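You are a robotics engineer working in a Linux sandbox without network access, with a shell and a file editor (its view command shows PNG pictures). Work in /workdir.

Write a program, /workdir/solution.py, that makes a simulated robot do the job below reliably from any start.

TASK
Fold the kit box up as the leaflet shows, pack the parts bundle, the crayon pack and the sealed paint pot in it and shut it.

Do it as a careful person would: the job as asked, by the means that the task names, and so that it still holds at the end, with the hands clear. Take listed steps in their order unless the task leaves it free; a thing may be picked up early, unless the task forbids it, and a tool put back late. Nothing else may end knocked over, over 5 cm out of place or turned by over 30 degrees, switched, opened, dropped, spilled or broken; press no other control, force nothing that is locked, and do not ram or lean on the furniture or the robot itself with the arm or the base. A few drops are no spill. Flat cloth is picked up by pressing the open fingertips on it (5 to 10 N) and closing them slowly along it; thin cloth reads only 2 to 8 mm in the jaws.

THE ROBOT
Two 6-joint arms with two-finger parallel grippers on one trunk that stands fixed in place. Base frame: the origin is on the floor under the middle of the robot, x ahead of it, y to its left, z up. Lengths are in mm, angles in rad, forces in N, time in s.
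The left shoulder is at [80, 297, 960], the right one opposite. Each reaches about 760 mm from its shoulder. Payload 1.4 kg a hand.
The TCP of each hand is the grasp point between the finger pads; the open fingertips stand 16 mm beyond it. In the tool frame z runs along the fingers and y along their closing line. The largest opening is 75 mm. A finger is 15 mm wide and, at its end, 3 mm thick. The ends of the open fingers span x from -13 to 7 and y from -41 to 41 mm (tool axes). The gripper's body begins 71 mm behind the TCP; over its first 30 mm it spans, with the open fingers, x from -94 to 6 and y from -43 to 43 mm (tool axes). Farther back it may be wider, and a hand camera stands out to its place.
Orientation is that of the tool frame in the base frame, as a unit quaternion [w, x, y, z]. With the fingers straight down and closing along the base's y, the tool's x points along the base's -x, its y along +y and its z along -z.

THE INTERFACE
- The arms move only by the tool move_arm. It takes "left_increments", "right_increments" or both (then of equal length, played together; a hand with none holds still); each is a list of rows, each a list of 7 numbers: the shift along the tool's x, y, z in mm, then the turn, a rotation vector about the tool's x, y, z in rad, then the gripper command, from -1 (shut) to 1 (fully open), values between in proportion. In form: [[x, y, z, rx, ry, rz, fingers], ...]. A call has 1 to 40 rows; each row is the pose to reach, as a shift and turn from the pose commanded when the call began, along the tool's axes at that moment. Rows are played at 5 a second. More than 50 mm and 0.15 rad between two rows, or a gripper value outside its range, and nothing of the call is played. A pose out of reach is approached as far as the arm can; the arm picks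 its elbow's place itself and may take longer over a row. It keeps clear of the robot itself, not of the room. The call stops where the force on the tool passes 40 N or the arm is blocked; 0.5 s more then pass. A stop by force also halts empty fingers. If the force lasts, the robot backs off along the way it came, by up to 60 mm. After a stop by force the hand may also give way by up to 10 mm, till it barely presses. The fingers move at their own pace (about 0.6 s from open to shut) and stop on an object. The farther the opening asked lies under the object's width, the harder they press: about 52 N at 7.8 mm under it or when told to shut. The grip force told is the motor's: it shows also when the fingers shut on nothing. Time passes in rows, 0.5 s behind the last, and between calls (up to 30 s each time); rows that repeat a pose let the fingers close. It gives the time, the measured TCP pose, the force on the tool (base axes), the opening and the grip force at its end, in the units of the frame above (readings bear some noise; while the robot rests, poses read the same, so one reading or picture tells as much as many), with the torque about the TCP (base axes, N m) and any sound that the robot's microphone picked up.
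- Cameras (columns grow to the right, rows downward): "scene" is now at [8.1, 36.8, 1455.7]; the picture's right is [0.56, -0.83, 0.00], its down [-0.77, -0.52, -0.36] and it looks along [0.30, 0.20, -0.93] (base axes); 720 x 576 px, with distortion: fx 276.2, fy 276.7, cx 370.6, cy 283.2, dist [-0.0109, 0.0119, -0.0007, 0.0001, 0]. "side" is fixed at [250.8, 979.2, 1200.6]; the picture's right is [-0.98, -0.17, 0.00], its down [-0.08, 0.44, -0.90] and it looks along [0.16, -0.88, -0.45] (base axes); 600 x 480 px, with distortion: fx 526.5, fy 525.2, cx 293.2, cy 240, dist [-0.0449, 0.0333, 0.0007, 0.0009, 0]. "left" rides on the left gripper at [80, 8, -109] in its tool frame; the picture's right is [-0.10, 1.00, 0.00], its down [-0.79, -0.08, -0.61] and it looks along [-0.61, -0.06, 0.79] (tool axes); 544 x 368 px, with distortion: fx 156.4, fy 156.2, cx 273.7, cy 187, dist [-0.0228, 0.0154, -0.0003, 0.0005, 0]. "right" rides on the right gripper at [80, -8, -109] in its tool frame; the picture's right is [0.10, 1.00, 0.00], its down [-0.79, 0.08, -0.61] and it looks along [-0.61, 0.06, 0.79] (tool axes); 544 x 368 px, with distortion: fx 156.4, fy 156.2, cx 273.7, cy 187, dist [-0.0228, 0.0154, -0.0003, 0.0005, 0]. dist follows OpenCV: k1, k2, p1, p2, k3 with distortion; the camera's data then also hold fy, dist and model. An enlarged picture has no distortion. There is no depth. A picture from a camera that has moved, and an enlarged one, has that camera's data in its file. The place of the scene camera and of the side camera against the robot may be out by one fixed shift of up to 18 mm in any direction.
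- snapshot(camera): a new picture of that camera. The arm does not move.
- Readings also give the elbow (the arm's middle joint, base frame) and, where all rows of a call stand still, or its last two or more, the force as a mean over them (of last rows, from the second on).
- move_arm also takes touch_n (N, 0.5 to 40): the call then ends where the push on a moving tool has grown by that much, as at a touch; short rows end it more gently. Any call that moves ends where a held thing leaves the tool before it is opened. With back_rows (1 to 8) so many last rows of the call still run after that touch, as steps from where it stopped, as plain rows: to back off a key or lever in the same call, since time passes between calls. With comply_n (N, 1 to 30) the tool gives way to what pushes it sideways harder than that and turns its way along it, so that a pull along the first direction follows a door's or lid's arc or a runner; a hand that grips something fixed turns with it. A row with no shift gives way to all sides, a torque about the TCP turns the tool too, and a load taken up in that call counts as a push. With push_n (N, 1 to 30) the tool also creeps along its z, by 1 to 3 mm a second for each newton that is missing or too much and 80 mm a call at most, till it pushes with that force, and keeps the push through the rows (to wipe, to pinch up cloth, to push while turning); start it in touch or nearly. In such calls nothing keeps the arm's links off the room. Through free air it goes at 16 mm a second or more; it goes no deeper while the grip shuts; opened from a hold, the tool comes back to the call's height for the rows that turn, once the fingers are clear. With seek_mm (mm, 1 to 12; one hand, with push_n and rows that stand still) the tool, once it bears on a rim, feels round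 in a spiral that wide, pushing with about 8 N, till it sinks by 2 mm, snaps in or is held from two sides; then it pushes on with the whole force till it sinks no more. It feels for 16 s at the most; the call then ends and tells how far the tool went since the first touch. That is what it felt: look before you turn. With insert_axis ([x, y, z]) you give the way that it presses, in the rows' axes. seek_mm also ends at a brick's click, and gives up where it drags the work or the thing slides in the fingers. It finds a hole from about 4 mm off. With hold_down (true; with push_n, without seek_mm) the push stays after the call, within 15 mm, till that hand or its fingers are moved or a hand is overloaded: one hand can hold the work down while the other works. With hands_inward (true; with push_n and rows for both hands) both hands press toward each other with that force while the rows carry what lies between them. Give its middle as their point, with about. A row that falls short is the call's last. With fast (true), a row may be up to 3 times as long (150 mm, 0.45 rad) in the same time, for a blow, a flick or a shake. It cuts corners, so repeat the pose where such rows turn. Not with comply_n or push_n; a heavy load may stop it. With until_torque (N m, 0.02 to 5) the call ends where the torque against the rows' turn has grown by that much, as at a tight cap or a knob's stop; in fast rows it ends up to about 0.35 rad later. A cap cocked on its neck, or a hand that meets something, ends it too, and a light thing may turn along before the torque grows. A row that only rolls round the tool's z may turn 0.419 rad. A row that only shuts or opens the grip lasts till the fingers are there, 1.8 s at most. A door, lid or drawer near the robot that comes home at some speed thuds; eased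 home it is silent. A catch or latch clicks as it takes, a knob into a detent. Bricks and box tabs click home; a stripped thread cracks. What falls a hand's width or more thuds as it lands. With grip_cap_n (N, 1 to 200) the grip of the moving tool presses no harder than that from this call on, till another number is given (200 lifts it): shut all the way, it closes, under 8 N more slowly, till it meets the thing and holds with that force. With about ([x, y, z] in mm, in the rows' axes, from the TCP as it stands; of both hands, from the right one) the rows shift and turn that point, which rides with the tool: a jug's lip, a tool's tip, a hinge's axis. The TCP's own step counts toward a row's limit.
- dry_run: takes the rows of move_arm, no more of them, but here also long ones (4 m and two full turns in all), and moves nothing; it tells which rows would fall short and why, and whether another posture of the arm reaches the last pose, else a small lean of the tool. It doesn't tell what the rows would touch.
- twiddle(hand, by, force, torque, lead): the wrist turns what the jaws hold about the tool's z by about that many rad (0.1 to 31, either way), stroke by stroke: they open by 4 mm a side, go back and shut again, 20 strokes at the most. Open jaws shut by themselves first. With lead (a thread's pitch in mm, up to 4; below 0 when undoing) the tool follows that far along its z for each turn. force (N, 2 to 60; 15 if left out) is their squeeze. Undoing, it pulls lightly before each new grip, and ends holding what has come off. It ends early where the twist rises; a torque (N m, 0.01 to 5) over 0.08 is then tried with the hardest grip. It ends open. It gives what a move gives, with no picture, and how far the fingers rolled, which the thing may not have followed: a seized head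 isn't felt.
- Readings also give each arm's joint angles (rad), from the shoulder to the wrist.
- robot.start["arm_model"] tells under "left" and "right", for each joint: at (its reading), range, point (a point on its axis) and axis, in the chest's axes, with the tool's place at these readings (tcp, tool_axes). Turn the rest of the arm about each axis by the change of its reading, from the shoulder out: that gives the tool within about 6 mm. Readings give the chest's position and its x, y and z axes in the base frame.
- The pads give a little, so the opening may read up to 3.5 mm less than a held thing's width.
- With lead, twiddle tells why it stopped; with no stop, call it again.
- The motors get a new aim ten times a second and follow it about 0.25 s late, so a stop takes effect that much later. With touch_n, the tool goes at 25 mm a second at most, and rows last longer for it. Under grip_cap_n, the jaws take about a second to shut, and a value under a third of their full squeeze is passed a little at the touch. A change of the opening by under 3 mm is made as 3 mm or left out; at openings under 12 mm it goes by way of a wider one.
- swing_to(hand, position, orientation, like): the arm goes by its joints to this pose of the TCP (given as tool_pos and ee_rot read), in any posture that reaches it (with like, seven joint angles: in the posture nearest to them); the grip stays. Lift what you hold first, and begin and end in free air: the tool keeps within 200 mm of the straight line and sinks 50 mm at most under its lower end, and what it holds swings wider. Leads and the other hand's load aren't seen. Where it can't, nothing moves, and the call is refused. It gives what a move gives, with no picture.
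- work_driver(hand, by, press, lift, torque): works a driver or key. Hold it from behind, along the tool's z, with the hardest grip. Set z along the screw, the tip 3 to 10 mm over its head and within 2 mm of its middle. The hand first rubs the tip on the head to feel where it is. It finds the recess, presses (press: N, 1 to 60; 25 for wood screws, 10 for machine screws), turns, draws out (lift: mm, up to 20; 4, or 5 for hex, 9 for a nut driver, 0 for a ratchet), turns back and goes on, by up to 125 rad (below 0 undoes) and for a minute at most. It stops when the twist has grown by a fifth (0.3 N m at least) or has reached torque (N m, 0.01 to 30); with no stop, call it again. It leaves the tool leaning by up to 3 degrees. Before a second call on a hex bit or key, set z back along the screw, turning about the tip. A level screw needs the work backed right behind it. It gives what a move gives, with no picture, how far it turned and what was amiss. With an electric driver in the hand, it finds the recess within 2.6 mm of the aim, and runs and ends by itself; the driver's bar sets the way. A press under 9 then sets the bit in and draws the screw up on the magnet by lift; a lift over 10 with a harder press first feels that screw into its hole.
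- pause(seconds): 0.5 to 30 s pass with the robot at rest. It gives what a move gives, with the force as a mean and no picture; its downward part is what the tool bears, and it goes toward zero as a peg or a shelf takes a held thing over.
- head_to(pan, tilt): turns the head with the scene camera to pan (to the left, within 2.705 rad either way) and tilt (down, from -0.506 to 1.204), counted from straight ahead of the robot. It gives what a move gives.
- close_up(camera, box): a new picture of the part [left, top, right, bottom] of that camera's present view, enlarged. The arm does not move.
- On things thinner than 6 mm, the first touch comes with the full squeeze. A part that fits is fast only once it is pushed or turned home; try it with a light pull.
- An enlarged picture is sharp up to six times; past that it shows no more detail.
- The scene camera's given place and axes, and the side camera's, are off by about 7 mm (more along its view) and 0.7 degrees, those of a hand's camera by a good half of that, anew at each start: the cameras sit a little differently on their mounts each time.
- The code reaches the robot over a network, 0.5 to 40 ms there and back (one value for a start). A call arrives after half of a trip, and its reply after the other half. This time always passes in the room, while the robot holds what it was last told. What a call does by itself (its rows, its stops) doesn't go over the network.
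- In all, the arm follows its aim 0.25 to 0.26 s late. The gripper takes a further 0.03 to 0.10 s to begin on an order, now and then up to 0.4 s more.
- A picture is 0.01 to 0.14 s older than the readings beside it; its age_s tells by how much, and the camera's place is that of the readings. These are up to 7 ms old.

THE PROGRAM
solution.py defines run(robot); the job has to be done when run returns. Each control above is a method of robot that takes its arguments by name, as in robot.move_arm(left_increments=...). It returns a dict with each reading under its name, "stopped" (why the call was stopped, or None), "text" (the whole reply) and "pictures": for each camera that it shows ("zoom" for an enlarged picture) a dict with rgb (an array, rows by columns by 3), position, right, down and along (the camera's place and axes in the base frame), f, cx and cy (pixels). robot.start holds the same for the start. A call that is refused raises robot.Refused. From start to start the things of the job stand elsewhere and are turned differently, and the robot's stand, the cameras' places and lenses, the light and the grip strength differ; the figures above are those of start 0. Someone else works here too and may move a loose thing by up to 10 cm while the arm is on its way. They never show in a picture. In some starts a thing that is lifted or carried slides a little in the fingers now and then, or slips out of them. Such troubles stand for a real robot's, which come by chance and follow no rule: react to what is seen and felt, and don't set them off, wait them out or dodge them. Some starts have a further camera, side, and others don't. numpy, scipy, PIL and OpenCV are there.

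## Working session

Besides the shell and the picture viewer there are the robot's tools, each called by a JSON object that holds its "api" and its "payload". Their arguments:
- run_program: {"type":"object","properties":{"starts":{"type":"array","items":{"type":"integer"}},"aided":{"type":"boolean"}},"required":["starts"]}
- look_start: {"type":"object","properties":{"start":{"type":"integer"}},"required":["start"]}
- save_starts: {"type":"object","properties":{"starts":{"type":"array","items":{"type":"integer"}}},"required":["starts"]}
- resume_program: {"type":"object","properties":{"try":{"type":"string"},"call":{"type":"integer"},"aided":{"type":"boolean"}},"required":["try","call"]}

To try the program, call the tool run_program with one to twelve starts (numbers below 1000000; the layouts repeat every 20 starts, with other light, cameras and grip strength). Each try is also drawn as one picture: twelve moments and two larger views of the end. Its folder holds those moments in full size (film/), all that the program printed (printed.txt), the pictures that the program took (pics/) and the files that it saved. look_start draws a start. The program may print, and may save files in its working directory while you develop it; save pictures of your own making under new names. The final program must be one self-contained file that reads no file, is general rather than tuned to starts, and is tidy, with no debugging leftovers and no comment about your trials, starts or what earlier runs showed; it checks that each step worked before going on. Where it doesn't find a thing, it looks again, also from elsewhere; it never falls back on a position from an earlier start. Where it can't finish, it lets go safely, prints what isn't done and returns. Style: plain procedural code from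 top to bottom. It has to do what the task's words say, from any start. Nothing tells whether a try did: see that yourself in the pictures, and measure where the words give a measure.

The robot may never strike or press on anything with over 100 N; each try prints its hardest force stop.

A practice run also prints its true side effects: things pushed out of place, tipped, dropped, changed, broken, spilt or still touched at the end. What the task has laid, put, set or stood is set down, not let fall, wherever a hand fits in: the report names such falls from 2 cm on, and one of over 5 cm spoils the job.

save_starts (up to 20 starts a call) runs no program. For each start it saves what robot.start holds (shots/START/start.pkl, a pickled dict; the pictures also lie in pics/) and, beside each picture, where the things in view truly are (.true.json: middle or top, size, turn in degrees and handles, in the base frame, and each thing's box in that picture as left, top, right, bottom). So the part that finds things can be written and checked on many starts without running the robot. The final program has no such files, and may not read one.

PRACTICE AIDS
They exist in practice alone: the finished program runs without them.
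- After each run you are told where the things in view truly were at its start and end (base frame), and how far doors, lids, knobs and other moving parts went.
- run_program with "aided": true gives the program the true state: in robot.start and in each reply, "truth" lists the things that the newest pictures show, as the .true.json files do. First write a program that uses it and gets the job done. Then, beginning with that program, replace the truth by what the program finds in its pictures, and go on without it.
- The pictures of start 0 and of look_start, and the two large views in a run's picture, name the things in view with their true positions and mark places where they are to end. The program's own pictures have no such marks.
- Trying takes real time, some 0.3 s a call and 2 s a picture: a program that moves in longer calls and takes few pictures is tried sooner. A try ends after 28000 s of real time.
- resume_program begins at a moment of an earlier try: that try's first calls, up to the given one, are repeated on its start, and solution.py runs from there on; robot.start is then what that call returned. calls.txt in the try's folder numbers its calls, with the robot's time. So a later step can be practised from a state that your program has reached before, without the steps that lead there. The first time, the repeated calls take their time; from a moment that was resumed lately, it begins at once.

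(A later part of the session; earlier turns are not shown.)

```bash
cd /workdir; ls; wc -l core.py see.py dev.py job.py pack.py; cat core.py
```

```text
__pycache__
an1.py
an2.py
an3.py
an4.py
an4_19.pkl
an5.py
an6.py
build.py
cal18.pkl
core.py
core_v1.py
core_v2.py
core_v4.py
core_v5.py
core_v6.py
core_v7.py
core_v8.py
dev.py
exp.py
f.sh
f2.py
f3.py
f4.py
feas.py
geo.pkl
geo.py
go.py
head.txt
job.py
job_v1.py
job_v2.py
job_v3.py
job_v4.py
job_v5.py
job_v6.py
job_v7.py
job_v8.py
lib.py
mock.py
mockall.sh
mont.py
outl.py
pack.py
pack_v1.py
pack_v5.py
pack_v6.py
pack_v7.py
pack_v8.py
pics
r1.py
reach.py
relook.py
relook2.py
runs
see.py
see_v1.py
see_v2.py
see_v6.py
see_v7.py
see_v8.py
shots
show.sh
solution.py
start0
sum.sh
t1.py
t10.py
t11.py
t12.py
t13.py
t14.py
t15.py
t16.py
t17.py
t18.py
t19.py
t2.py
t20.py
t21.py
t22.py
t3.py
t30.py
t4.py
t5.py
t6.py
t7.py
t8.py
t9.py
tabulate.py
top.py
top2.py
truepose.npy
v.py
v2.py
vis.py
x1.py
x2.py
x3.py
x4.py
  329 core.py
  433 see.py
   65 dev.py
  690 job.py
  224 pack.py
 1741 total
import re

import numpy as np
import cv2
from scipy.ndimage import map_coordinates
from scipy.optimize import least_squares
from scipy.spatial.transform import Rotation

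HANDS = ("left", "right")
X, Y, Z = np.eye(3)

# The arm: lengths in mm, joint limits, and how its soft joints behave.
SIGN = {"left": -1, "right": 1}
BASE = {"left": np.array([60.0, 300, 960]), "right": np.array([60.0, -300, 960])}
LOW = np.array([-2.583, -1.536, 0.035, -1.536, 0.035, -2.059])
HIGH = np.array([3.019, 2.059, 3.054, 1.536, 3.107, 2.059])
UPPER, FORE, BEND, WRIST, TCP_X, TCP_Z = 264.0, 252.25, 0.2402, 74.0, 44.1, 166.4
STIFF = np.array([80.0, 80, 80, 10, 10, 10])
TIP = np.array([0.0, 0, 16])
PARKED, DRAWN_IN = {"left": -1.3, "right": -0.5}, (0, 1.7, 1.3, 1.57, 0)
# Balls (middle in the tool's frame, radius) that hold a hand, and the front edge (x, z) of the shelf that bears the arms.
HAND_BALLS = np.array([(-44, 0, -95, 48), (-44, 0, -166, 45), (80, 8, -109, 36), (0, 0, 0, 25)])
SHELF = (160, 862)
TABLE = 740.0

S = {}


class Stuck(Exception):
    """A step could not be done."""


def unit(v):
    return np.asarray(v, float) / np.linalg.norm(v)


def rot(v):
    return Rotation.from_rotvec(v).as_matrix()


def rotvec(R):
    return Rotation.from_matrix(R).as_rotvec()


def heading(deg):
    return np.array([np.cos(np.radians(deg)), np.sin(np.radians(deg)), 0])


def axes(camera, lean=0.0, toward=0.0):
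    """Tool axes: fingers down, camera on the side `camera`, the hand leaning toward `toward` (degrees)."""
    x = heading(camera)
    return rot(np.radians(lean) * heading(toward + 90)) @ np.column_stack([x, np.cross(-Z, x), -Z])


def chain(hand, q):
    """TCP, tool axes, and a point and the axis of each joint."""
    s = SIGN[hand]
    out = heading(np.degrees(s * q[0]))
    side = np.cross(Z, out)
    pitch = q[1] + q[2] + q[3]
    upper, fore, wrist, x0 = (np.sin(a) * out + np.cos(a) * Z
                              for a in (q[1], q[1] + q[2] - BEND, pitch, pitch + np.pi / 2))
    points = BASE[hand] + np.cumsum([0 * Z, 20 * out, UPPER * upper, FORE * fore, WRIST * wrist, 0 * Z], axis=0)
    z = np.sin(q[4]) * wrist + s * np.cos(q[4]) * side
    x = np.cos(q[5]) * x0 + s * np.sin(q[5]) * np.cross(z, x0)
    R = np.column_stack([x, np.cross(z, x), z])
    return points[4] + TCP_X * x + TCP_Z * z, R, points, np.array([s * Z, side, side, side, s * x0, s * z])


def solve(hand, p, R):
    """Joint angles for a pose or an array of poses, and the room left to the nearest limit (below 0: out of reach)."""
    s, dot = SIGN[hand], lambda a, b: (a * b).sum(axis=-1)
    x, z = R[..., 0], R[..., 2]
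    w = p - TCP_X * x - TCP_Z * z - BASE[hand]
    swing = np.arctan2(w[..., 1], w[..., 0])
    out = np.stack([np.cos(swing), np.sin(swing), 0 * swing], axis=-1)
    pitch = np.arctan2(dot(z, out), z[..., 2]) % (2 * np.pi)
    yaw = np.arcsin(np.clip(np.cross(out, z)[..., 2], -1, 1))
    x0 = np.cos(pitch)[..., None] * out - np.sin(pitch)[..., None] * Z
    roll = np.arctan2(dot(x, np.cross(z, x0)), dot(x, x0))
    a, b = dot(w, out) - 20 - WRIST * np.sin(pitch), w[..., 2] - WRIST * np.cos(pitch)
    span = np.hypot(a, b)
    elbow = np.arccos(np.clip((span ** 2 - UPPER ** 2 - FORE ** 2) / (2 * UPPER * FORE), -1, 0.98))
    shoulder = np.arctan2(a, b) - np.arctan2(FORE * np.sin(elbow), UPPER + FORE * np.cos(elbow))
    q = np.stack([s * swing, shoulder, elbow + BEND, pitch - shoulder - elbow - BEND, np.pi / 2 - s * yaw, s * roll], axis=-1)
    motor = q - S["offset"][hand]
    return q, np.minimum(np.minimum(motor - LOW, HIGH - motor).min(axis=-1), (UPPER + FORE - 8 - span) / 100)


def drag(q):
    """How far each joint trails its aim, and how far it sags."""
    out = np.clip(q[1], 0, 0.95)
    return (np.radians([0.26, 0.55 + 0.65 * out, 0.55, 0.65, 0.46, 0.4]),
            np.radians([0, 0.45 * out ** 2, 0.13, 0, 0, 0]))


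def read_joints(hand):
    return np.delete(S["reply"][hand + "_joint angles"], 2)


def true_joints(hand):
    return read_joints(hand) + S["offset"][hand]


def to_base(p, R):
    RB, tB = S["box"]
    return tB + RB @ p, RB @ R


def to_box(p, R):
    RB, tB = S["box"]
    return RB.T @ (p - tB), RB.T @ R


def where(hand, point=TIP):
    """Where a point of the tool is, in the box's frame."""
    p, R = to_box(*chain(hand, true_joints(hand))[:2])
    return p + R @ point


def anchor(hand):
    """Give the arm an absolute aim at the place where it is, so that later steps are known exactly."""
    q = np.clip(read_joints(hand), LOW + 0.02, HIGH - 0.02)
    p, R = chain(hand, q)[:2]
    try:
        S["reply"] = S["robot"].swing_to(hand=hand, position=p.tolist(),
                                         orientation=np.roll(Rotation.from_matrix(R).as_quat(), 1).tolist())
        S["aim"][hand] = q
    except S["robot"].Refused:
        print("   ! anchor refused", hand)  #dev
        S["aim"].setdefault(hand, q)
    S["goal"][hand] = q + S["offset"][hand]
    S["load"][hand] = np.zeros(6)
    S["lead"][hand] = np.zeros(6)


def bridged(hand, rows):
    """The rows, with more put in between where a step would be too long."""
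    last, result = S["aim"][hand], []
    for aim, opening in rows:
        (p0, R0), (p1, R1) = chain(hand, last)[:2], chain(hand, aim)[:2]
        parts = int(max(np.linalg.norm(p1 - p0) / 42, np.linalg.norm(rotvec(R0.T @ R1)) / 0.135)) + 1
        result += [(last + (aim - last) * k / parts, opening) for k in range(1, parts + 1)]
        last = aim
    return result


def send(aims, **options):
    """Play lists of (motor angles, opening), one list for each hand that moves."""
    S["let go"] = False
    while any(aims.values()):
        aims = {hand: bridged(hand, rows) for hand, rows in aims.items() if rows}
        count, call = min(40, max(map(len, aims.values()))), {}
        for hand, rows in aims.items():
            rows = (rows + rows[-1:] * count)[:count]
            p0, R0 = chain(hand, S["aim"][hand])[:2]
            call[hand + "_increments"] = []
            for q, opening in rows:
                p, R = chain(hand, q)[:2]
                call[hand + "_increments"].append([*(R0.T @ (p - p0)).tolist(), *rotvec(R0.T @ R).tolist(),
                                                   float(np.clip(opening / 37.5 - 1, -1, 1))])
            S["aim"][hand], S["opening"][hand] = rows[-1]
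        reply = S["reply"] = S["robot"].move_arm(**call, **options)
        S["clicks"] += reply["text"].count("click")
        S["lasttext"] = reply["text"]  #dev
        if "heard" in reply["text"]: print("   SOUND", [l for l in reply["text"].split("\n") if "heard" in l])  #dev
        stopped, short = reply["stopped"], [hand for hand in aims if hand + " hand out of reach" in reply["text"]]
        if stopped or short:
            print("   !", stopped and stopped[:75], [l[55:330] for l in reply["text"].split("\n") if "out of reach" in l])  #dev
            meant = {key: dict(S[key]) for key in ("goal", "load", "lead")}
            for hand in (aims if stopped else short):
                del S["aim"][hand]
                anchor(hand)
            if short or "left the tool" not in stopped:
                raise Stuck(stopped or "out of reach")
            S.update(meant, **{"let go": True})
            count = min([count] + [int(row) for row in re.findall(r"row (\d+)", stopped)])
            aims = {hand: rows + rows[-1:] for hand, rows in aims.items()}
        aims = {hand: rows[count:] for hand, rows in aims.items()}


def motor_rows(hand, goals):
    """Motor aims for (true angles, torques, opening): each joint is led by its drag and by its load."""
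    rows = []
    for q, load, opening in goals:
        band, sag = drag(q)
        S["lead"][hand] = np.clip(S["lead"][hand] + 6 * (q - S["goal"][hand]), -band, band)
        S["goal"][hand], S["load"][hand] = q, load
        aim = np.clip(q - S["offset"][hand] + S["lead"][hand] - sag + load / STIFF, LOW + 0.01, HIGH - 0.01)
        aim[2] = max(aim[2], BEND + 0.15)
        rows.append((aim, opening))
    return rows


def pose_joints(hand, p, R, point=TIP):
    return solve(hand, *to_base(np.asarray(p, float) - R @ point, R))


def step(p, R=None, opening=None, point=TIP, push=(0, 0, 0), pace=25.0, wait=0, firm=1.0):
    """One leg of a path: that point of the tool goes straight to p (box frame), pushing with `push` N, or with as much
    as the soft joints can give; `firm` raises that bound."""
    return dict(p=np.asarray(p, float), R=R, opening=opening, point=np.asarray(point, float),
                push=np.asarray(push, float), pace=pace, wait=wait, firm=firm)


def levers(hand, q, point):
    """The torque (N m) at each joint for a push of 1 N along each of the box's axes, at that point of the tool."""
    tcp, R, points, spins = chain(hand, q)
    return np.cross(spins, tcp + R @ point - points) @ S["box"][0] / 1000


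def path_goals(hand, legs):
    goals = []
    q, load0, opening0 = S["goal"][hand], S["load"][hand], S["opening"][hand]
    for leg in legs:
        p0, R0 = to_box(*chain(hand, q)[:2])
        p0 = p0 + R0 @ leg["point"]
        R1 = R0 if leg["R"] is None else leg["R"]
        opening = opening0 if leg["opening"] is None else leg["opening"]
        q1, room = pose_joints(hand, leg["p"], R1, leg["point"])
        if room < -0.03:
            print("   !", leg["p"].round(), q1.round(2), S["box"][1])  #dev
            raise Stuck(f"the {hand} hand can't reach its work")
        load = levers(hand, q1, leg["point"]) @ leg["push"]
        (tcp, R), bent = chain(hand, q1)[:2], chain(hand, q1 + load / STIFF)
        strain = max(np.linalg.norm(bent[0] - tcp) / 108, np.linalg.norm(rotvec(R.T @ bent[1])) / 0.345)
        load *= S["firmness"] / max(1, strain / leg["firm"])
        turn = rotvec(R0.T @ R1)
        span = max(np.linalg.norm(leg["p"] - p0), 200 * np.linalg.norm(turn), 100 * np.abs((load - load0) / STIFF).max())
        count = max(1, int(np.ceil(span / leg["pace"])))
        for k in range(1, count + 1):
            s = k / count
            q = pose_joints(hand, p0 + (leg["p"] - p0) * s, R0 @ rot(turn * s), leg["point"])[0]
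            goals.append((q, load0 + (load - load0) * s, opening))
        goals += goals[-1:] * leg["wait"]
        load0, opening0 = load, opening
    return goals


def follow(hand, *legs, **options):
    return send({hand: motor_rows(hand, path_goals(hand, legs))}, **options)


def move(hand, p, R=None, opening=None, point=TIP, push=(0, 0, 0), pace=25.0, wait=0, **options):
    return follow(hand, step(p, R, opening, point, push, pace, wait), **options)


def swing(hand, *postures, opening=None):
    """Go through these true joint angles, joint by joint."""
    q0, goals = S["goal"][hand], []
    for q in postures:
        count = int(np.abs((q - q0) * [1.6, 1.4, 1.2, 1, 1, 1]).max() / 0.12) + 1
        goals += [(q, np.zeros(6), S["opening"][hand] if opening is None else opening) for q in np.linspace(q0, q, count + 1)[1:]]
        q0 = q
    send({hand: motor_rows(hand, goals)})


def settle(hand, within=0.8):
    """In free air: lead each joint on until the tool is where it was sent."""
    for _ in range(3):
        miss = S["goal"][hand] - true_joints(hand)
        (p0, R0), (p1, R1) = chain(hand, S["goal"][hand])[:2], chain(hand, true_joints(hand))[:2]
        if np.linalg.norm(p1 - p0) < within and np.linalg.norm(rotvec(R0.T @ R1)) < within / 120:
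            break
        band, sag = drag(S["goal"][hand])
        lag = S["aim"][hand] + sag - read_joints(hand)
        lead = np.where(miss * lag > 0, np.maximum(np.abs(lag), 0.8 * band), 0.9 * band) * np.sign(miss)
        lead = np.where(np.abs(miss) < 0.0013, 0.5 * lag, lead)
        S["lead"][hand] = np.clip(lead, -1.6 * band, 1.6 * band)
        aim = np.clip(S["goal"][hand] - S["offset"][hand] + S["lead"][hand] - sag, LOW + 0.01, HIGH - 0.01)
        send({hand: [(aim, S["opening"][hand])] * 2})


def width(hand):
    return S["reply"][hand + "_width"]


def aimed(hand, **more):
    """The leg that keeps the hand where it was last sent."""
    p, R = to_box(*chain(hand, S["goal"][hand])[:2])
    return step(p + R @ TIP, R, **more)


def backed(leg, by, **more):
    """That leg, drawn back along the fingers."""
    return dict(leg, p=leg["p"] - by * leg["R"][:, 2], **more)


def toward_shoulder(hand, p):
    """Heading (degrees) and distance from a point of the box's frame to the arm's base."""
    d = to_box(BASE[hand], np.eye(3))[0] - p
    return np.degrees(np.arctan2(d[1], d[0])), np.hypot(d[0], d[1])


def eased(hand, leg, z):
    """The joints for a leg at height z, leaned and drawn toward the shoulder as far as it takes to get there."""
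    back, p = toward_shoulder(hand, leg["p"])[0], np.array([*leg["p"][:2], z])
    ways = [pose_joints(hand, p + max(0, k - 9) * 12 * heading(back),
                        rot(np.radians(4 * min(k, 9)) * heading(back + 90)) @ leg["R"], leg["point"]) for k in range(24)]
    return max(ways, key=lambda way: min(way[1], 0.04))[0]


def lift(hand, height=75):
    leg = aimed(hand)
    swing(hand, *[eased(hand, leg, min(z, height)) for z in np.arange(leg["p"][2] + 40, height + 30, 40)])


def travel(hand, leg, height=75):
    """Up, over at that height, and down to that leg."""
    lift(hand, height)
    anchor(hand)
    q = eased(hand, leg, max(leg["p"][2], height))
    swing(hand, *[np.array([q[0], *DRAWN_IN])] * int(abs(q[0] - S["goal"][hand][0]) > 0.9), q, opening=leg["opening"])
    follow(hand, dict(leg, push=np.zeros(3), pace=25.0, wait=1))


def park(hand):
    if np.abs(S["goal"][hand] - [PARKED[hand], *DRAWN_IN]).max() > 0.15:
        lift(hand)
        anchor(hand)
        swing(hand, np.array([S["goal"][hand][0], *DRAWN_IN]), np.array([PARKED[hand], *DRAWN_IN]))


def wake(robot):
    S.update(robot=robot, reply=robot.start, aim={}, goal={}, load={}, lead={}, eye={}, angle={}, clicks=0, holds=False, firmness=1.0,
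             failures=0, offset={hand: np.zeros(6) for hand in HANDS}, opening={hand: 75.0 for hand in HANDS},
             box=(np.eye(3), np.array([0, 0, TABLE])))
    for hand in HANDS:
        anchor(hand)
```

```bash
cd /workdir; cat pack.py
```

```text
from job import *

# The goods: length, width and height, and the place in the box.
GOODS = {"parts bundle": ((84, 50, 16), (30, 32)), "crayon pack": ((74, 40, 17), (32, -33)), "paint pot": ((38, 38, 24), (-42, 0))}


def marks(name, yaw, flank):
    """Seen from above: where one of the goods is light, and where it is coloured. Its side shows as far as `flank`."""
    at = np.stack(np.meshgrid(*[np.arange(-64, 65)] * 2, indexing="ij"), axis=-1)
    block = lambda l, w, side=0: np.any([(np.abs((at - side * k * flank) @ rot(np.radians(yaw) * Z)[:2, :2]) < [l / 2, w / 2]).all(axis=-1)
                                         for k in (0, 0.5, 1)], axis=0)
    disc = lambda radius, side=0: np.linalg.norm(at - side * flank, axis=-1) < radius
    if name == "paint pot":
        return (disc(19.5) | disc(19.5, 0.25)) & ~disc(14.5), disc(13)
    if name == "parts bundle":
        return block(38, 51, 0.3), block(76, 42) & ~block(44, 50)
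    return block(75, 41, 1), block(70, 36)


def locate(cam, name, near, within):
    """The place (u, v) and heading of one of the goods in a picture, and how well it matches (up to 1)."""
    high, eye, floor = GOODS[name][0][2], cam["position"], 5
    seen = colours(cam, near, within + 64, floor + high, dimmest=-0.5)
    light = seen["white"] | seen["yellow"] & (name == "crayon pack")
    light = cv2.morphologyEx(np.float32(light), cv2.MORPH_CLOSE, np.ones((3, 3)))
    coloured = {"paint pot": seen["orange"] | seen["yellow"] | seen["card"], "parts bundle": seen["card"], "crayon pack": seen["yellow"]}
    share = lambda image, mask: cv2.matchTemplate(np.float32(image), np.float32(mask / mask.sum()), cv2.TM_CCORR)
    found = []
    for yaw in (0,) if name == "paint pot" else range(0, 180, 3):
        mark, rest = marks(name, yaw, (eye[:2] - near[:2]) * high / (eye[2] - floor))
        around = (cv2.dilate(np.uint8(mark), np.ones((11, 11))) > 0) & ~mark
        match = share(light, mark) - share(light, around) - 0.5 * share(~coloured[name], rest)
        found.append((match.max(), *(near[:2] - within + np.unravel_index(match.argmax(), match.shape)), yaw))
    return np.array(max(found)[1:]), max(found)[0]


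def find_goods():
    """With both arms parked, the head's camera finds the three goods, and the box if that has been moved."""
    for hand in HANDS:
        park(hand)
    found = {}
    for pan, spot in ((0.15, (540, 10)), (-0.3, (500, -200)), (0.5, (500, 200)), (0, (330, 0))):
        S["reply"] = S["robot"].head_to(pan=pan, tilt=1.05)
        near, cam = to_box(np.array([*spot, TABLE]), np.eye(3))[0], scene_picture()
        R, t, _, count = find_box(cam, S["angle"], doubt=(4, 0.008)); print("  scene box", t, count, np.degrees(rotvec(R)[2]))  #dev
        if count >= 40 and np.linalg.norm(t) + 100 * np.linalg.norm(rotvec(R)) > 20:
            shift_box(R, t)
            found = {}
            continue
        middle, size = project(cam, near), np.array(cam["rgb"].shape[1::-1])
        cam = scene_picture([int(k) for k in (*np.maximum(middle - size / 5.5, 0), *np.minimum(middle + size / 5.5, size))])
        for name in GOODS:
            x, match = locate(cam, name, near, 310); told_good(name, x, match, cam)  #dev
            if match > 0.5 and name not in found:
                found[name] = x
        if len(found) == len(GOODS):
            return found
    raise Stuck("not all the goods are to be seen")


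def extent(name, yaw):
    """Half of what one of the goods takes up along u and v."""
    half = np.array(GOODS[name][0][:2]) / 2
    return half if name == "paint pot" else np.abs(rot(np.radians(yaw) * Z)[:2, :2]) @ half


def spare(spots, half, others):
    """The least gap that a thing at each of these spots leaves to the box's walls and to the other goods."""
    gaps = [(np.abs(spots - x[:2]) - half - extent(name, x[2])).max(axis=-1) for name, x in others.items()]
    return np.min([([87, 74] - np.abs(spots - [0, 3]) - half).min(axis=-1), *gaps], axis=0)


def beside(name, p, camera, tilt, z, **more):
    """The leg that has the fingers on both sides of one of the goods at p, with their lowest corners at height z."""
    ahead = (14 if name == "paint pot" else 24) - 0.4 * tilt
    return step([*p[:2], z] + ahead * heading(camera), axes(camera, tilt, camera), point=CORNER, **more)


def room_for(hand, *legs):
    return min(pose_joints(hand, leg["p"], leg["R"], leg["point"])[1] for leg in legs)


def plan_grasp(name, x, slot, hands, room=0.06):
    """The hand, the camera's heading and the least tilt with which one of the goods can be taken and put in its slot."""
    for hand in hands:
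        cameras = [toward_shoulder(hand, np.array([*x[:2], 0]))[0]] if name == "paint pot" else [x[2], x[2] + 180]
        for tilt in range(16, 38, 3):
            for camera in cameras:
                legs = [beside(name, *way, tilt, z) for way in ((x, camera), (slot, 180)) for z in (0, 54)]
                u, v, z = legs[0]["p"] + legs[0]["R"] @ (HAND_BALLS[2, :3] - CORNER)
                if room_for(hand, *legs) > room and (z > 58 or abs(u) > 122 or v < -110):
                    return hand, camera, tilt


def aim_at(hand, name, x):
    """From above it, the hand's camera tells where one of the goods is."""
    cam = in_box_frame(hand, hand_picture(hand))
    x, match = locate(cam, name, x, 125); told_good(name, x, match, cam)  #dev
    if match < 0.42:
        raise Stuck(f"the {name} is not to be seen")
    return x


def hook(hand, name, x):
    """The leg that has the shut fingertips behind the far edge of one of the goods, leaning as little as will reach.
    Where that edge is too far off, they are to press on its top."""
    size, middle = np.array(GOODS[name][0]), x * [1, 1, 0]
    back = toward_shoulder(hand, middle)[0]
    edge = 19 if name == "paint pot" else 0.5 / np.abs(heading(back - x[2]) / size).max()
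    most = 63 if hand == "right" else 48
    for beyond, lean in [(edge + 10, lean) for lean in range(21, most, 3)] + [(k, most) for k in np.arange(edge + 10, 0, -3)]:
        leg = step(middle - beyond * heading(back) + (size[2] - 5) * Z, axes(back + 90, lean, back), 0, pace=8)
        if room_for(hand, leg, raised(leg, 35)) > 0.03 and (beyond > 12 or name != "paint pot"):
            return dict(leg, push=(-1 if beyond > edge else -4) * Z)


def plan_pull(hand, name, x, slot):
    """The way along which this hand can pull one of the goods, clear of the box, till it can be gripped; and its cost."""
    leg, back = hook(hand, name, x), heading(toward_shoulder(hand, x * [1, 1, 0])[0])
    for far in range(10, 160, 10) if leg else ():
        gap = np.maximum(np.abs(x + (far + 20) * back)[:2] - [94, 81] - extent(name, x[2]), 0)
        if np.linalg.norm(gap) < 15:
            return (500, far * back) if far > 20 else None
        if far > 140 or plan_grasp(name, x + far * back, slot, HANDS, 0.1):
            return far + 100 * (1 + leg["R"][2, 2]), (far + 20) * back


def draw_near(name, x, slot):
    """What lies too far off to be gripped is drawn nearer with the fingertips."""
    pulls = {hand: pull for hand in HANDS for pull in [plan_pull(hand, name, x, slot)] if pull}; print("  pulls", pulls)  #dev
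    if not pulls:
        raise Stuck(f"the {name} is out of reach")
    hand = min(pulls, key=lambda hand: pulls[hand][0] + 30 * (hand == "left"))
    leg, way = hook(hand, name, x), pulls[hand][1]
    park(HANDS[hand == "left"])
    travel(hand, raised(dict(leg, p=leg["p"] + 40 * unit(way)), 45))
    leg = hook(hand, name, aim_at(hand, name, x)) or leg
    follow(hand, raised(leg, 35, pace=20), raised(leg, 20, pace=12))
    settle(hand, 2)
    follow(hand, dict(leg, pace=4, wait=1)); say(hand, "hooked")
    follow(hand, dict(leg, p=leg["p"] + way, wait=2)); say(hand, "drawn")
    follow(hand, raised(dict(leg, p=leg["p"] + way), 50))


def put_in(name, x, packed):
    """Take one of the goods and set it down in the box, clear of those that are packed."""
    (_, wide, _), usual = GOODS[name]
    spots = np.stack(np.meshgrid(np.arange(-70, 71, 2), np.arange(-55, 56, 2)), axis=-1).reshape(-1, 2)
    slot = spots[(np.minimum(spare(spots, extent(name, 0) + [0, 6], packed), 4) - np.linalg.norm(spots - usual, axis=1) / 40).argmax()]
    plan = plan_grasp(name, x, slot, HANDS[::-1]); print("  plan", name, x, slot, plan)  #dev
    if not plan:
        return draw_near(name, x, slot)
    hand, camera, tilt = plan
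    travel(hand, beside(name, x, camera, tilt, 60, opening=wide + 24))
    x = aim_at(hand, name, x)
    plan = plan_grasp(name, x, slot, [hand], 0.01)
    if not plan:
        return draw_near(name, x, slot)
    at = lambda z, **more: beside(name, x, *plan[1:], z, **more)
    over = lambda z, **more: beside(name, slot, 180, plan[2], z, **more)
    follow(hand, at(54), at(32, pace=12))
    settle(hand, 1.5)
    follow(hand, at(1, pace=6, wait=1)); say(hand, "down", CORNER)
    if where(hand, CORNER)[2] > at(7)["p"][2] + 8:
        raise Stuck(f"the fingers did not get round the {name}")
    follow(hand, at(2, opening=0, wait=6), grip_cap_n=28); say(hand, "grip", CORNER)
    if abs(width(hand) - wide + 2) > 6:
        raise Stuck(f"the fingers did not get hold of the {name}")
    way_back = [pose_joints(hand, leg["p"], leg["R"], CORNER)[0] for leg in (at(54), at(20), at(2))]
    try:
        follow(hand, at(54, pace=12), over(54, pace=18)); say(hand, "over", CORNER)
        look(hand)
        follow(hand, over(54))
    except Stuck:
        swing(hand, *way_back)
        raise
    if width(hand) < wide - 10:
        raise Stuck(f"the {name} slipped out of the fingers")
    follow(hand, over(30, pace=10))
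    settle(hand, 1.5)
    follow(hand, over(3, pace=6), over(3, push=-2 * Z, wait=2)); say(hand, "set", CORNER)
    follow(hand, over(3, opening=wide + 9, wait=3), over(54, pace=12)); say(hand, "off", CORNER)


def pack():
    """Till all the goods lie in the box, the nearest one that does not is put in."""
    slots = "right", {0: [beside(name, slot, 180, 34, z) for name, (_, slot) in GOODS.items() for z in (0, 54)]}
    for _ in range(12):
        arrange(slots, *push_stages(SHUTTING))
        free_front()
        goods = find_goods()
        packed = {name: x for name, x in goods.items()
                  if spare(x[:2], extent(name, x[2]), {other: y for other, y in goods.items() if other != name}) > -4}
        if len(packed) == len(goods):
            return
        name = min(goods.keys() - packed.keys(), key=lambda name: toward_shoulder("right", goods[name] * [1, 1, 0])[1])
        keep(f"good{S['robot'].n}")
        try:
            put_in(name, goods[name], packed)
        except Stuck as trouble:
            print("FAIL", trouble)  #dev
            back_off()
    raise Stuck("not all the goods are in the box")


def run(robot):
    steps = [("folding the box", (fold_tray, fold_back, fold_lid)), ("packing the goods", (lambda: attempt(pack, tries=2),)),
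             ("shutting the box", (lambda: attempt(shut),))]
    begin(robot)
    try:
        attempt(calibrate)
        keep("cal")
        while steps:
            for part in steps[0][1]:
                part()
            keep(steps[0][0].split()[0])
            steps.pop(0)
    except (Stuck, robot.Refused) as trouble:
        print(f"Not done: {', '.join(name for name, _ in steps)} ({trouble}).")
    for leave in [back_off] * bool(steps) + [lambda: park("left"), lambda: park("right")]:
        try:
            leave()
        except (Stuck, robot.Refused) as trouble:
            print(f"A hand could not be drawn back all the way ({trouble}).")
```

```bash
cd /workdir; sed -n 1,330p job.py
```

```text
from dev import *

# Places (x, y, heading) to which the box may be carried.
PLACES = np.stack(np.meshgrid(np.arange(320, 490, 10), np.arange(0, 270, 10), np.arange(20, 56, 4)), axis=-1).reshape(-1, 3)
NOSE, CORNER = (6, 3.3, 16), (6, 0, 16)
CREASE_PUSH = (0, 0, -25)
OVERBEND = {"left": 150, "right": 153}


def best(hand, options):
    """The first of these options that leaves the arm enough room, else the one that leaves most."""
    return list(options)[np.minimum(margins(hand, options, place()[None])[:, 0], 0.15).argmax()]


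def best_place(stages, grips, angles, lid=()):
    """Where the box leaves most room for these stages, keeps clear of all else with its hinges at these angles and has these
    corners of the lid before the robot's shelf, and the grip that takes it there. None where it is better left."""
    places = np.vstack([place(), PLACES])
    RB, tB = frames(places)
    spots = lambda points: tB[:, None] + np.array(points) @ RB.swapaxes(1, 2)
    room = np.min([margins(*stage, places).max(axis=0) for stage in stages], axis=0)
    for corner in lid:
        room = np.minimum(room, (spots([(*corner, 0)])[:, 0, 0] - SHELF[0]) / 100)
    outline = np.concatenate([(points + np.roll(points, 1, axis=0) * k) / (1 + k) for points in corners(angles) for k in (0, 1)])
    clear = (lookup("clear", spots(outline)) + 0.6 * outline[:, 2]).min(axis=1) - 4
    borne = lookup("table", spots([(u, v, 0) for u in (-94, 94) for v in (-81, 118)])).min(axis=1) + 25
    held = margins(*grips, places)
    held = np.minimum(held, held[:, :1])
    score = np.min([room, held.max(axis=0) + 0.08, clear / 100, borne / 100, np.full(len(room), 0.25)], axis=0)
    k = (score - np.linalg.norm((places - places[0]) * [1, 1, 3], axis=1) / 4000).argmax()
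    print("  place", places[0].round(), "%.2f ->" % room[0], places[k].round(), (100 * np.array([room[k], held.max(axis=0)[k], clear[k] / 100, borne[k] / 100])).round())  #dev
    if room[0] < 0.1 and score[k] > room[0] + 0.04:
        return places[k], grips[1][list(grips[1])[held[:, k].argmax()]][0]


def carry(hand, target):
    """Slide the box, which this hand holds, to another place."""
    leg = aimed(hand, pace=14, wait=2)
    S["box"] = tuple(part[0] for part in frames(target[None]))
    follow(hand, leg)
    settle(hand, 2); say(hand, "carried")


def pinch(hand, leg, thick=CARD):
    """From before it, take the card between the fingertips."""
    follow(hand, backed(leg, 6, opening=44, pace=15), dict(leg, opening=26, pace=5), dict(leg, opening=0, wait=3), grip_cap_n=200); say(hand, "pinch")
    if not thick - 2 < width(hand) < thick + 3:
        raise Stuck("the fingers did not get hold of the card")


def let_go(hand, opening=34, back=45):
    leg = aimed(hand, opening=opening)
    follow(hand, dict(leg, wait=2), backed(leg, back)); say(hand, "off")


def take_wall(hand, leg, thick=CARD, back=42):
    approach(hand, backed(leg, back, opening=44), 62)
    pinch(hand, leg, thick)


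def facing(lean, aside):
    """The right hand's axes at the front wall: closing across it, leaning out by `lean` and to the left by `aside`."""
    return rot(np.radians(lean) * X) @ axes(180, aside, 180)


def at_front(*poses):
    """The right hand's options for these poses (u, v, z, lean) at the front wall."""
    return "right", {aside: [step(p, facing(lean, aside), 0, (6, 0, 16)) for *p, lean in poses] for aside in range(10, 41, 6)}


def front_grips():
    return at_front((-10, -79, 22, 0), (-10, -79, 62, 0))


def hold_front(grip=None):
    """The right hand holds the box by its front wall."""
    if not S["holds"]:
        take_wall("right", grip or front_grips()[1][best(*front_grips())][0], 8.4)
        S["holds"] = True


def free_front():
    if S["holds"]:
        let_go("right")
        S["holds"] = False


def arrange(*stages):
    """Where these stages would leave the arms too little room, carry the box by a wall to a better place."""
    lid_up = "back wall" in S["angle"]
    sides = [(u, lean) for u, which in zip((-94, 94), HANDS) for lean in (0, 15, 30) if S["angle"].get(which + " side", 0) > 60]
    grips = front_grips() if lid_up else ("left", {(u, lean): [step([u, 0, z], axes(90, lean, 90)) for z in (20, 60)] for u, lean in sides})
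    found = sides and best_place(stages, grips, S["angle"], [(-119, 240)] if lid_up else [])
    if found and lid_up:
        park("left")
        free_front()
        hold_front(found[1])
        carry("right", found[0])
    elif found:
        take_wall("left", found[1])
        carry("left", found[0])
        let_go("left")


def inner_tip(side, width):
    return (0, side * (width / 2 + 1.6), 16)


def outer_pad(side, width):
    return (0, -side * width / 2, 16)


def raised(leg, by, **more):
    return dict(leg, p=leg["p"] + by * Z, push=np.zeros(3), **more)


def pin(leg):
    """Set one of the left fingertips down on the card, then press."""
    follow("left", raised(leg, 5, pace=12))
    settle("left")
    follow("left", raised(leg, -2, pace=3), dict(leg, pace=4)); say("left", "pin", leg["point"])


def side_hinge(which):
    """The middle of a side's hinge, and the heading from there into the box."""
    return (np.array([-94, 0, CARD]), 0) if which == "left" else (np.array([94, 0, CARD]), 180)


def by_rim(hinge, inward, side, angle, radius=19, push=0, **more):
    """The left hand's leg that holds a side at this angle, with the fingertips that far from its hinge."""
    along = np.sin(np.radians(angle)) * Z - np.cos(np.radians(angle)) * heading(inward)
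    return step(hinge - CARD / 2 * Z + radius * along, axes(inward + 90 * side, max(angle - 90, -4), inward), 0,
                push=(0, 0, -push), **more)


def side_stage(which):
    hinge, inward = side_hinge(which)
    return "left", {side: [step(hinge - 44 * heading(inward), axes(inward + 90 * side, -6, inward), 44, outer_pad(side, 44), CREASE_PUSH)]
                    + [by_rim(hinge, inward, side, *pose) for pose in ((76, 58), (90,), (120,), (OVERBEND[which],))] for side in (1, -1)}


def crease(hinge, inward, side, hard=False):
    """With one fingertip on the card beside a side's hinge, the other lifts the edge beyond it. Tells whether it held.
    A hard crease is slow and short, and only leaves the edge a little off the table."""
    inside, push, firm, grip, leans = (8, 33, 1.35, 21, ((8, 12), (14, 0.6))) if hard else (5, 25, 1.13, 19, ((24, 12), (36, 12)))
    spot, span = hinge + inside * heading(inward), SIDE + inside - 3.2
    R = lambda lean: axes(inward + 90 * side, lean, inward)
    tip = lambda w=None: inner_tip(side, width("left") if w is None else w)
    press = lambda lean, opening, w=None, **more: step(spot, R(lean), opening, tip(w), -push * Z, firm=firm, **more)
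    flat = -np.degrees(2.25 / span)
    pin(press(flat, span + 7, span + 7))
    follow("left", *[press(flat, span + k, span + max(k, 0)) for k in (3.7, 0.4, -3)], press(flat, 30, span, wait=2),
           grip_cap_n=grip); say("left", "squeezed", tip())
    for lean, pace in leans:
        follow("left", press(lean, 30, pace=pace)); say("left", f"crease {lean}", tip())
    held = width("left") > 31.3
    follow("left", step(spot, None, None, tip(), pace=10), step(spot + 16 * Z, None, None, tip(), pace=8)); say("left", "up", tip())
    return held


def scoop(hinge, inward, side):
    """Take a slightly raised side by its rim, and fold it up."""
    n, foot, R = heading(inward), hinge * [1, 1, 0], axes(inward + 90 * side, -6, inward)
    under = lambda out, z, w, **more: step(foot - (SIDE + out) * n + z * Z, R, w, outer_pad(side, w), **more)
    rim = lambda angle, **more: by_rim(hinge, inward, side, angle, 25, **more)
    follow("left", under(3, 22, 44, pace=20), under(3, 6, 44, pace=10))
    settle("left")
    follow("left", under(1, 0, 44, pace=3, wait=1))
    follow("left", under(-4, 1, 26, pace=4, wait=2), under(-9, 7, 14, pace=4, wait=2), grip_cap_n=200)
    follow("left", step(foot - 10 * n + 18 * Z, R, 0, pace=7), rim(85, pace=7, wait=1)); say("left", "scooped")
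    follow("left", rim(105), rim(120, wait=4)); say("left", "over")
    follow("left", rim(100), rim(76))
    let_go("left", 44, 33)


def overbend(hinge, inward, side, most):
    """Take a standing side by its face and lay it far over, so that it springs back to upright."""
    rim = lambda angle, **more: by_rim(hinge, inward, side, angle, **more)
    pinch("left", rim(70))
    follow("left", rim(100), rim(120, push=2), rim(132, push=4, pace=15), rim(most, push=6, pace=15, wait=25)); say("left", "bent")
    follow("left", rim(130), rim(110), rim(86))
    let_go("left", 40)


def fold_side(which, later):
    arrange(side_stage(which), *later)
    name, (hinge, inward), side = which + " side", side_hinge(which), best(*side_stage(which))
    angle = approach("left", step(hinge + 55 * Z, axes(inward + 90 * side), 46, inner_tip(side, 46)), 75, name, guesses=(8, 50))
    if angle < 27:
        if S["failures"] in (2, 4, 5, 6):
            crease(hinge, inward, side, hard=True)
            move("left", hinge + 18 * Z, axes(inward + 90 * side), 50, inner_tip(side, 50), wait=2)
        if not crease(hinge, inward, side):
            raise Stuck(f"the {name} did not come off the table")
    for _ in range(3):
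        if angle < 55:
            scoop(hinge, inward, side)
            S["angle"][name] = 60
            angle = look("left", name, guesses=(15, 45))
        if angle < 27:
            break
    if angle < 55:
        raise Stuck(f"the {name} did not come up")
    overbend(hinge, inward, side, OVERBEND[which])
    S["angle"][name] = 85
    if look("left", name, guesses=(20, 55)) < 76:
        raise Stuck(f"the {name} does not stay up")


EAR_PATHS = {  # From the wall's corner, inward and outward: the pinned tip, the lean, and the other tip's way and tilt.
    "front": ((55, 12), 5, ((-21, 12, 0), (-14, 20, 0), (-7, 28, 0), (1, 33, 0), (9, 35, 0), (15, 35, 0), (21, 33, 0), (26, 29, 0),
                            (28, 24, 0), (27, 15, 0), (23, 6, 0), (19.5, -3, 0), (17, -11, 0), (16.5, -17, 0))),
    "back": ((55, -3), 7, ((-16, 22, 20), (-7, 30, 26), (2, 35, 30), (10, 36, 30), (17, 34, 30), (24, 30, 30), (29, 23, 30),
                           (31, 14, 27), (29, 4, 20), (26, -6, 10), (22, -15, 3), (18, -22, 0), (15.5, -25, 0)))}


def ear_legs(which, end):
    flip = np.array([1 if which == "left" else -1, 1 if end == "back" else -1])
    pivot, lean, path = EAR_PATHS[end]
    spot, legs = np.array([*(flip * (np.array([-94, 78.1]) + pivot)), CARD]), []
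    for x, y, tilt in path:
        d = flip * np.subtract(pivot, (x, y))
        way, w = np.degrees(np.arctan2(d[1], d[0])), np.hypot(*d) / np.cos(np.radians(lean)) - 1.6
        legs.append(step(spot, axes(way + 90 * flip[0], lean, way) @ rot(-np.radians(tilt) * Y), w,
                         np.add(inner_tip(flip[0], w), [min(tilt, 6), 0, 0]), (0, 0, -16), pace=15))
    return legs


def ear_stage(which, end):
    legs = ear_legs(which, end)
    return "left", {0: legs[::3] + [raised(legs[0], 50), raised(legs[7], 50)]}


def fold_ear(which, end, later):
    """One fingertip holds the card down while the other goes round the ear's hinge."""
    arrange(ear_stage(which, end), *later)
    name, legs = f"{which} {end} ear", ear_legs(which, end)
    approach("left", raised(legs[0], 50), 75)
    pin(legs[0])
    follow("left", *legs[1:], grip_cap_n=200); say("left", "swept", legs[-1]["point"])
    follow("left", dict(legs[-1], wait=25), *[dict(leg, pace=25) for leg in legs[11:6:-1]], raised(legs[7], 0), raised(legs[7], 50)); say("left", "off")
    S["angle"][name] = 84 if end == "front" else 92
    if look("left", name, guesses=(25,)) < (55 if end == "front" else 80):
        raise Stuck(f"the {name} does not stay in")


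def tipped(tilt, push=(0, 0, 0), pace=25.0, out=18):
    """The left hand's leg that tips the box, held by its right side, about the lid's hinge."""
    R, pivot, lean = rot(-np.radians(tilt) * X), np.array([0, 121.0, 0]), rot(np.radians(out) * Y)
    return step(pivot + R @ ([94, 54, 1] + lean @ (10 * Z) - pivot), R @ lean @ axes(90, 22, 90), 0, push=push, pace=pace)


def front_stages():
    return (("left", {0: [backed(tipped(0), 58), tipped(0), tipped(32), tipped(0, out=0)]}),
            at_front((-25, -150, 190, 10), (-25, -126, 110, 10), (-25, -94, 55, 5)))


def guide(hand, legs, extra=0, within=3.5, tries=2, shift=lambda: 0, ways=(1, 2)):
    """Follow the legs against a load, pushing harder along these axes where the hand falls short. Gives that extra push."""
    ways = np.eye(3)[list(ways)]
    for leg in legs:
        for _ in range(tries):
            follow(hand, dict(leg, p=leg["p"] + shift(), push=leg["push"] + extra))
            miss, arms = ways @ (leg["p"] + shift() - where(hand, leg["point"])), levers(hand, S["goal"][hand], leg["point"]) @ ways.T
            extra = np.clip(extra + 0.8 * np.linalg.solve(arms.T / STIFF @ arms, miss / 1000) @ ways, -9, 9); say(hand, f"guide {miss.round()} {extra.round()}", leg["point"])
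            if np.linalg.norm(miss) < within:
                break
    return extra


def raise_front(aside):
    """The left hand tips the box and lowers it again past the right hand's fingers."""
    beside = lambda v, z, lean, **more: step([-25, v, z], facing(lean, aside), 0, NOSE, **more)
    follow("left", *[tipped(t) for t in (8, 16, 24, 32)]); say("left", "tipped")
    travel("right", beside(-150, 190, 10), 190)
    follow("right", beside(-140, 108, 10), beside(-126, 108, 10)); say("right", "beside", NOSE)
    pic((0, -40, 60), 150)
    path = np.array([(32, -126, 108, 10), (24, -120, 104, 10), (16, -115, 92, 10), (8, -106, 76, 8), (0, -94, 55, 5)])
    for rows in np.linspace(path[:-1], path[1:], 4, axis=1)[:, 1:]:
        legs = {"left": [tipped(t, (0, -2, 0), pace=99) for t in rows[:, 0]],
                "right": [beside(*row, push=(0, 2, 2), pace=99) for row in rows[:, 1:]]}
        send({hand: motor_rows(hand, path_goals(hand, legs[hand])) for hand in HANDS}); say("right", "lower", NOSE)
    follow("left", tipped(0, (0, -2, -8)))
    follow("left", tipped(0, (0, -4, -12), out=-1)); say("left", "upright")
    pic((0, -40, 40), 130)


def upright(slant, lean=0, push=0):
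    """The left hand's leg that holds the left side, leaning in by that much."""
    R = rot(np.radians(lean) * Y)
    return step([-94, 54, 1] + R @ (10 * Z), R @ axes(90, slant, 90), 0, push=(0, -push / 3, -push))


def roll_stages():
    return (("left", {slant: [upright(slant), backed(upright(slant), 58)] for slant in (22, 17, 12)}),
            at_front((15, -183, 28, 24), (15, -105, 58, 24), (15, -70, 18, 20)), tab_stage())


def by_tip(v, z, inward=0, down=0, w=45, lean=24, pace=7, **more):
    """The right hand's leg that has its inner fingertip there, pushing into the box and down."""
    return step([15, v, z], facing(lean, S["aside"]), w, (6, w / 2 + 3.3, 16), (0, inward, -down), pace=pace, **more)


def about_top():
    """How far the right hand's inner fingertip has come round the front wall's top (degrees), and its distance from it."""
    _, v, z = where("right", (6, width("right") / 2 + 3.3, 16))
    return np.degrees(np.arctan2(v + 82.5, z - 39)), np.hypot(v + 82.5, z - 39)


def round_top(angle, force, steep=0.93, **more):
    a = np.radians(angle)
    return by_tip(28 * np.sin(a) - 82.5, 28 * np.cos(a) + 39, force * np.cos(steep * a), force * np.sin(steep * a), **more)


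def roll(goal, ahead, steep, most):
    """Roll the wall's top on, harder where it does not give, unless the finger slides down it. Tells whether it got there."""
    force = 7
    for _ in range(8):
        before, radius = about_top()
        if radius > 45:
            raise Stuck("the finger slid off the wall's top")
        if before > goal or radius < 20:
            break
        follow("right", round_top(min(max(before, 8) + ahead, 100), force, steep, wait=1)); say("right", "roll %.1f %.0f r%.0f" % (force, *about_top()))
        force = min(most, force + 1.3 * (about_top()[0] < before + 8))
    return bool(about_top()[0] > goal - 10 and about_top()[1] > 20)


def hold_side():
    """The left hand holds the left side upright, for where a side leans out, its ear stands in the way of the wall's top."""
```

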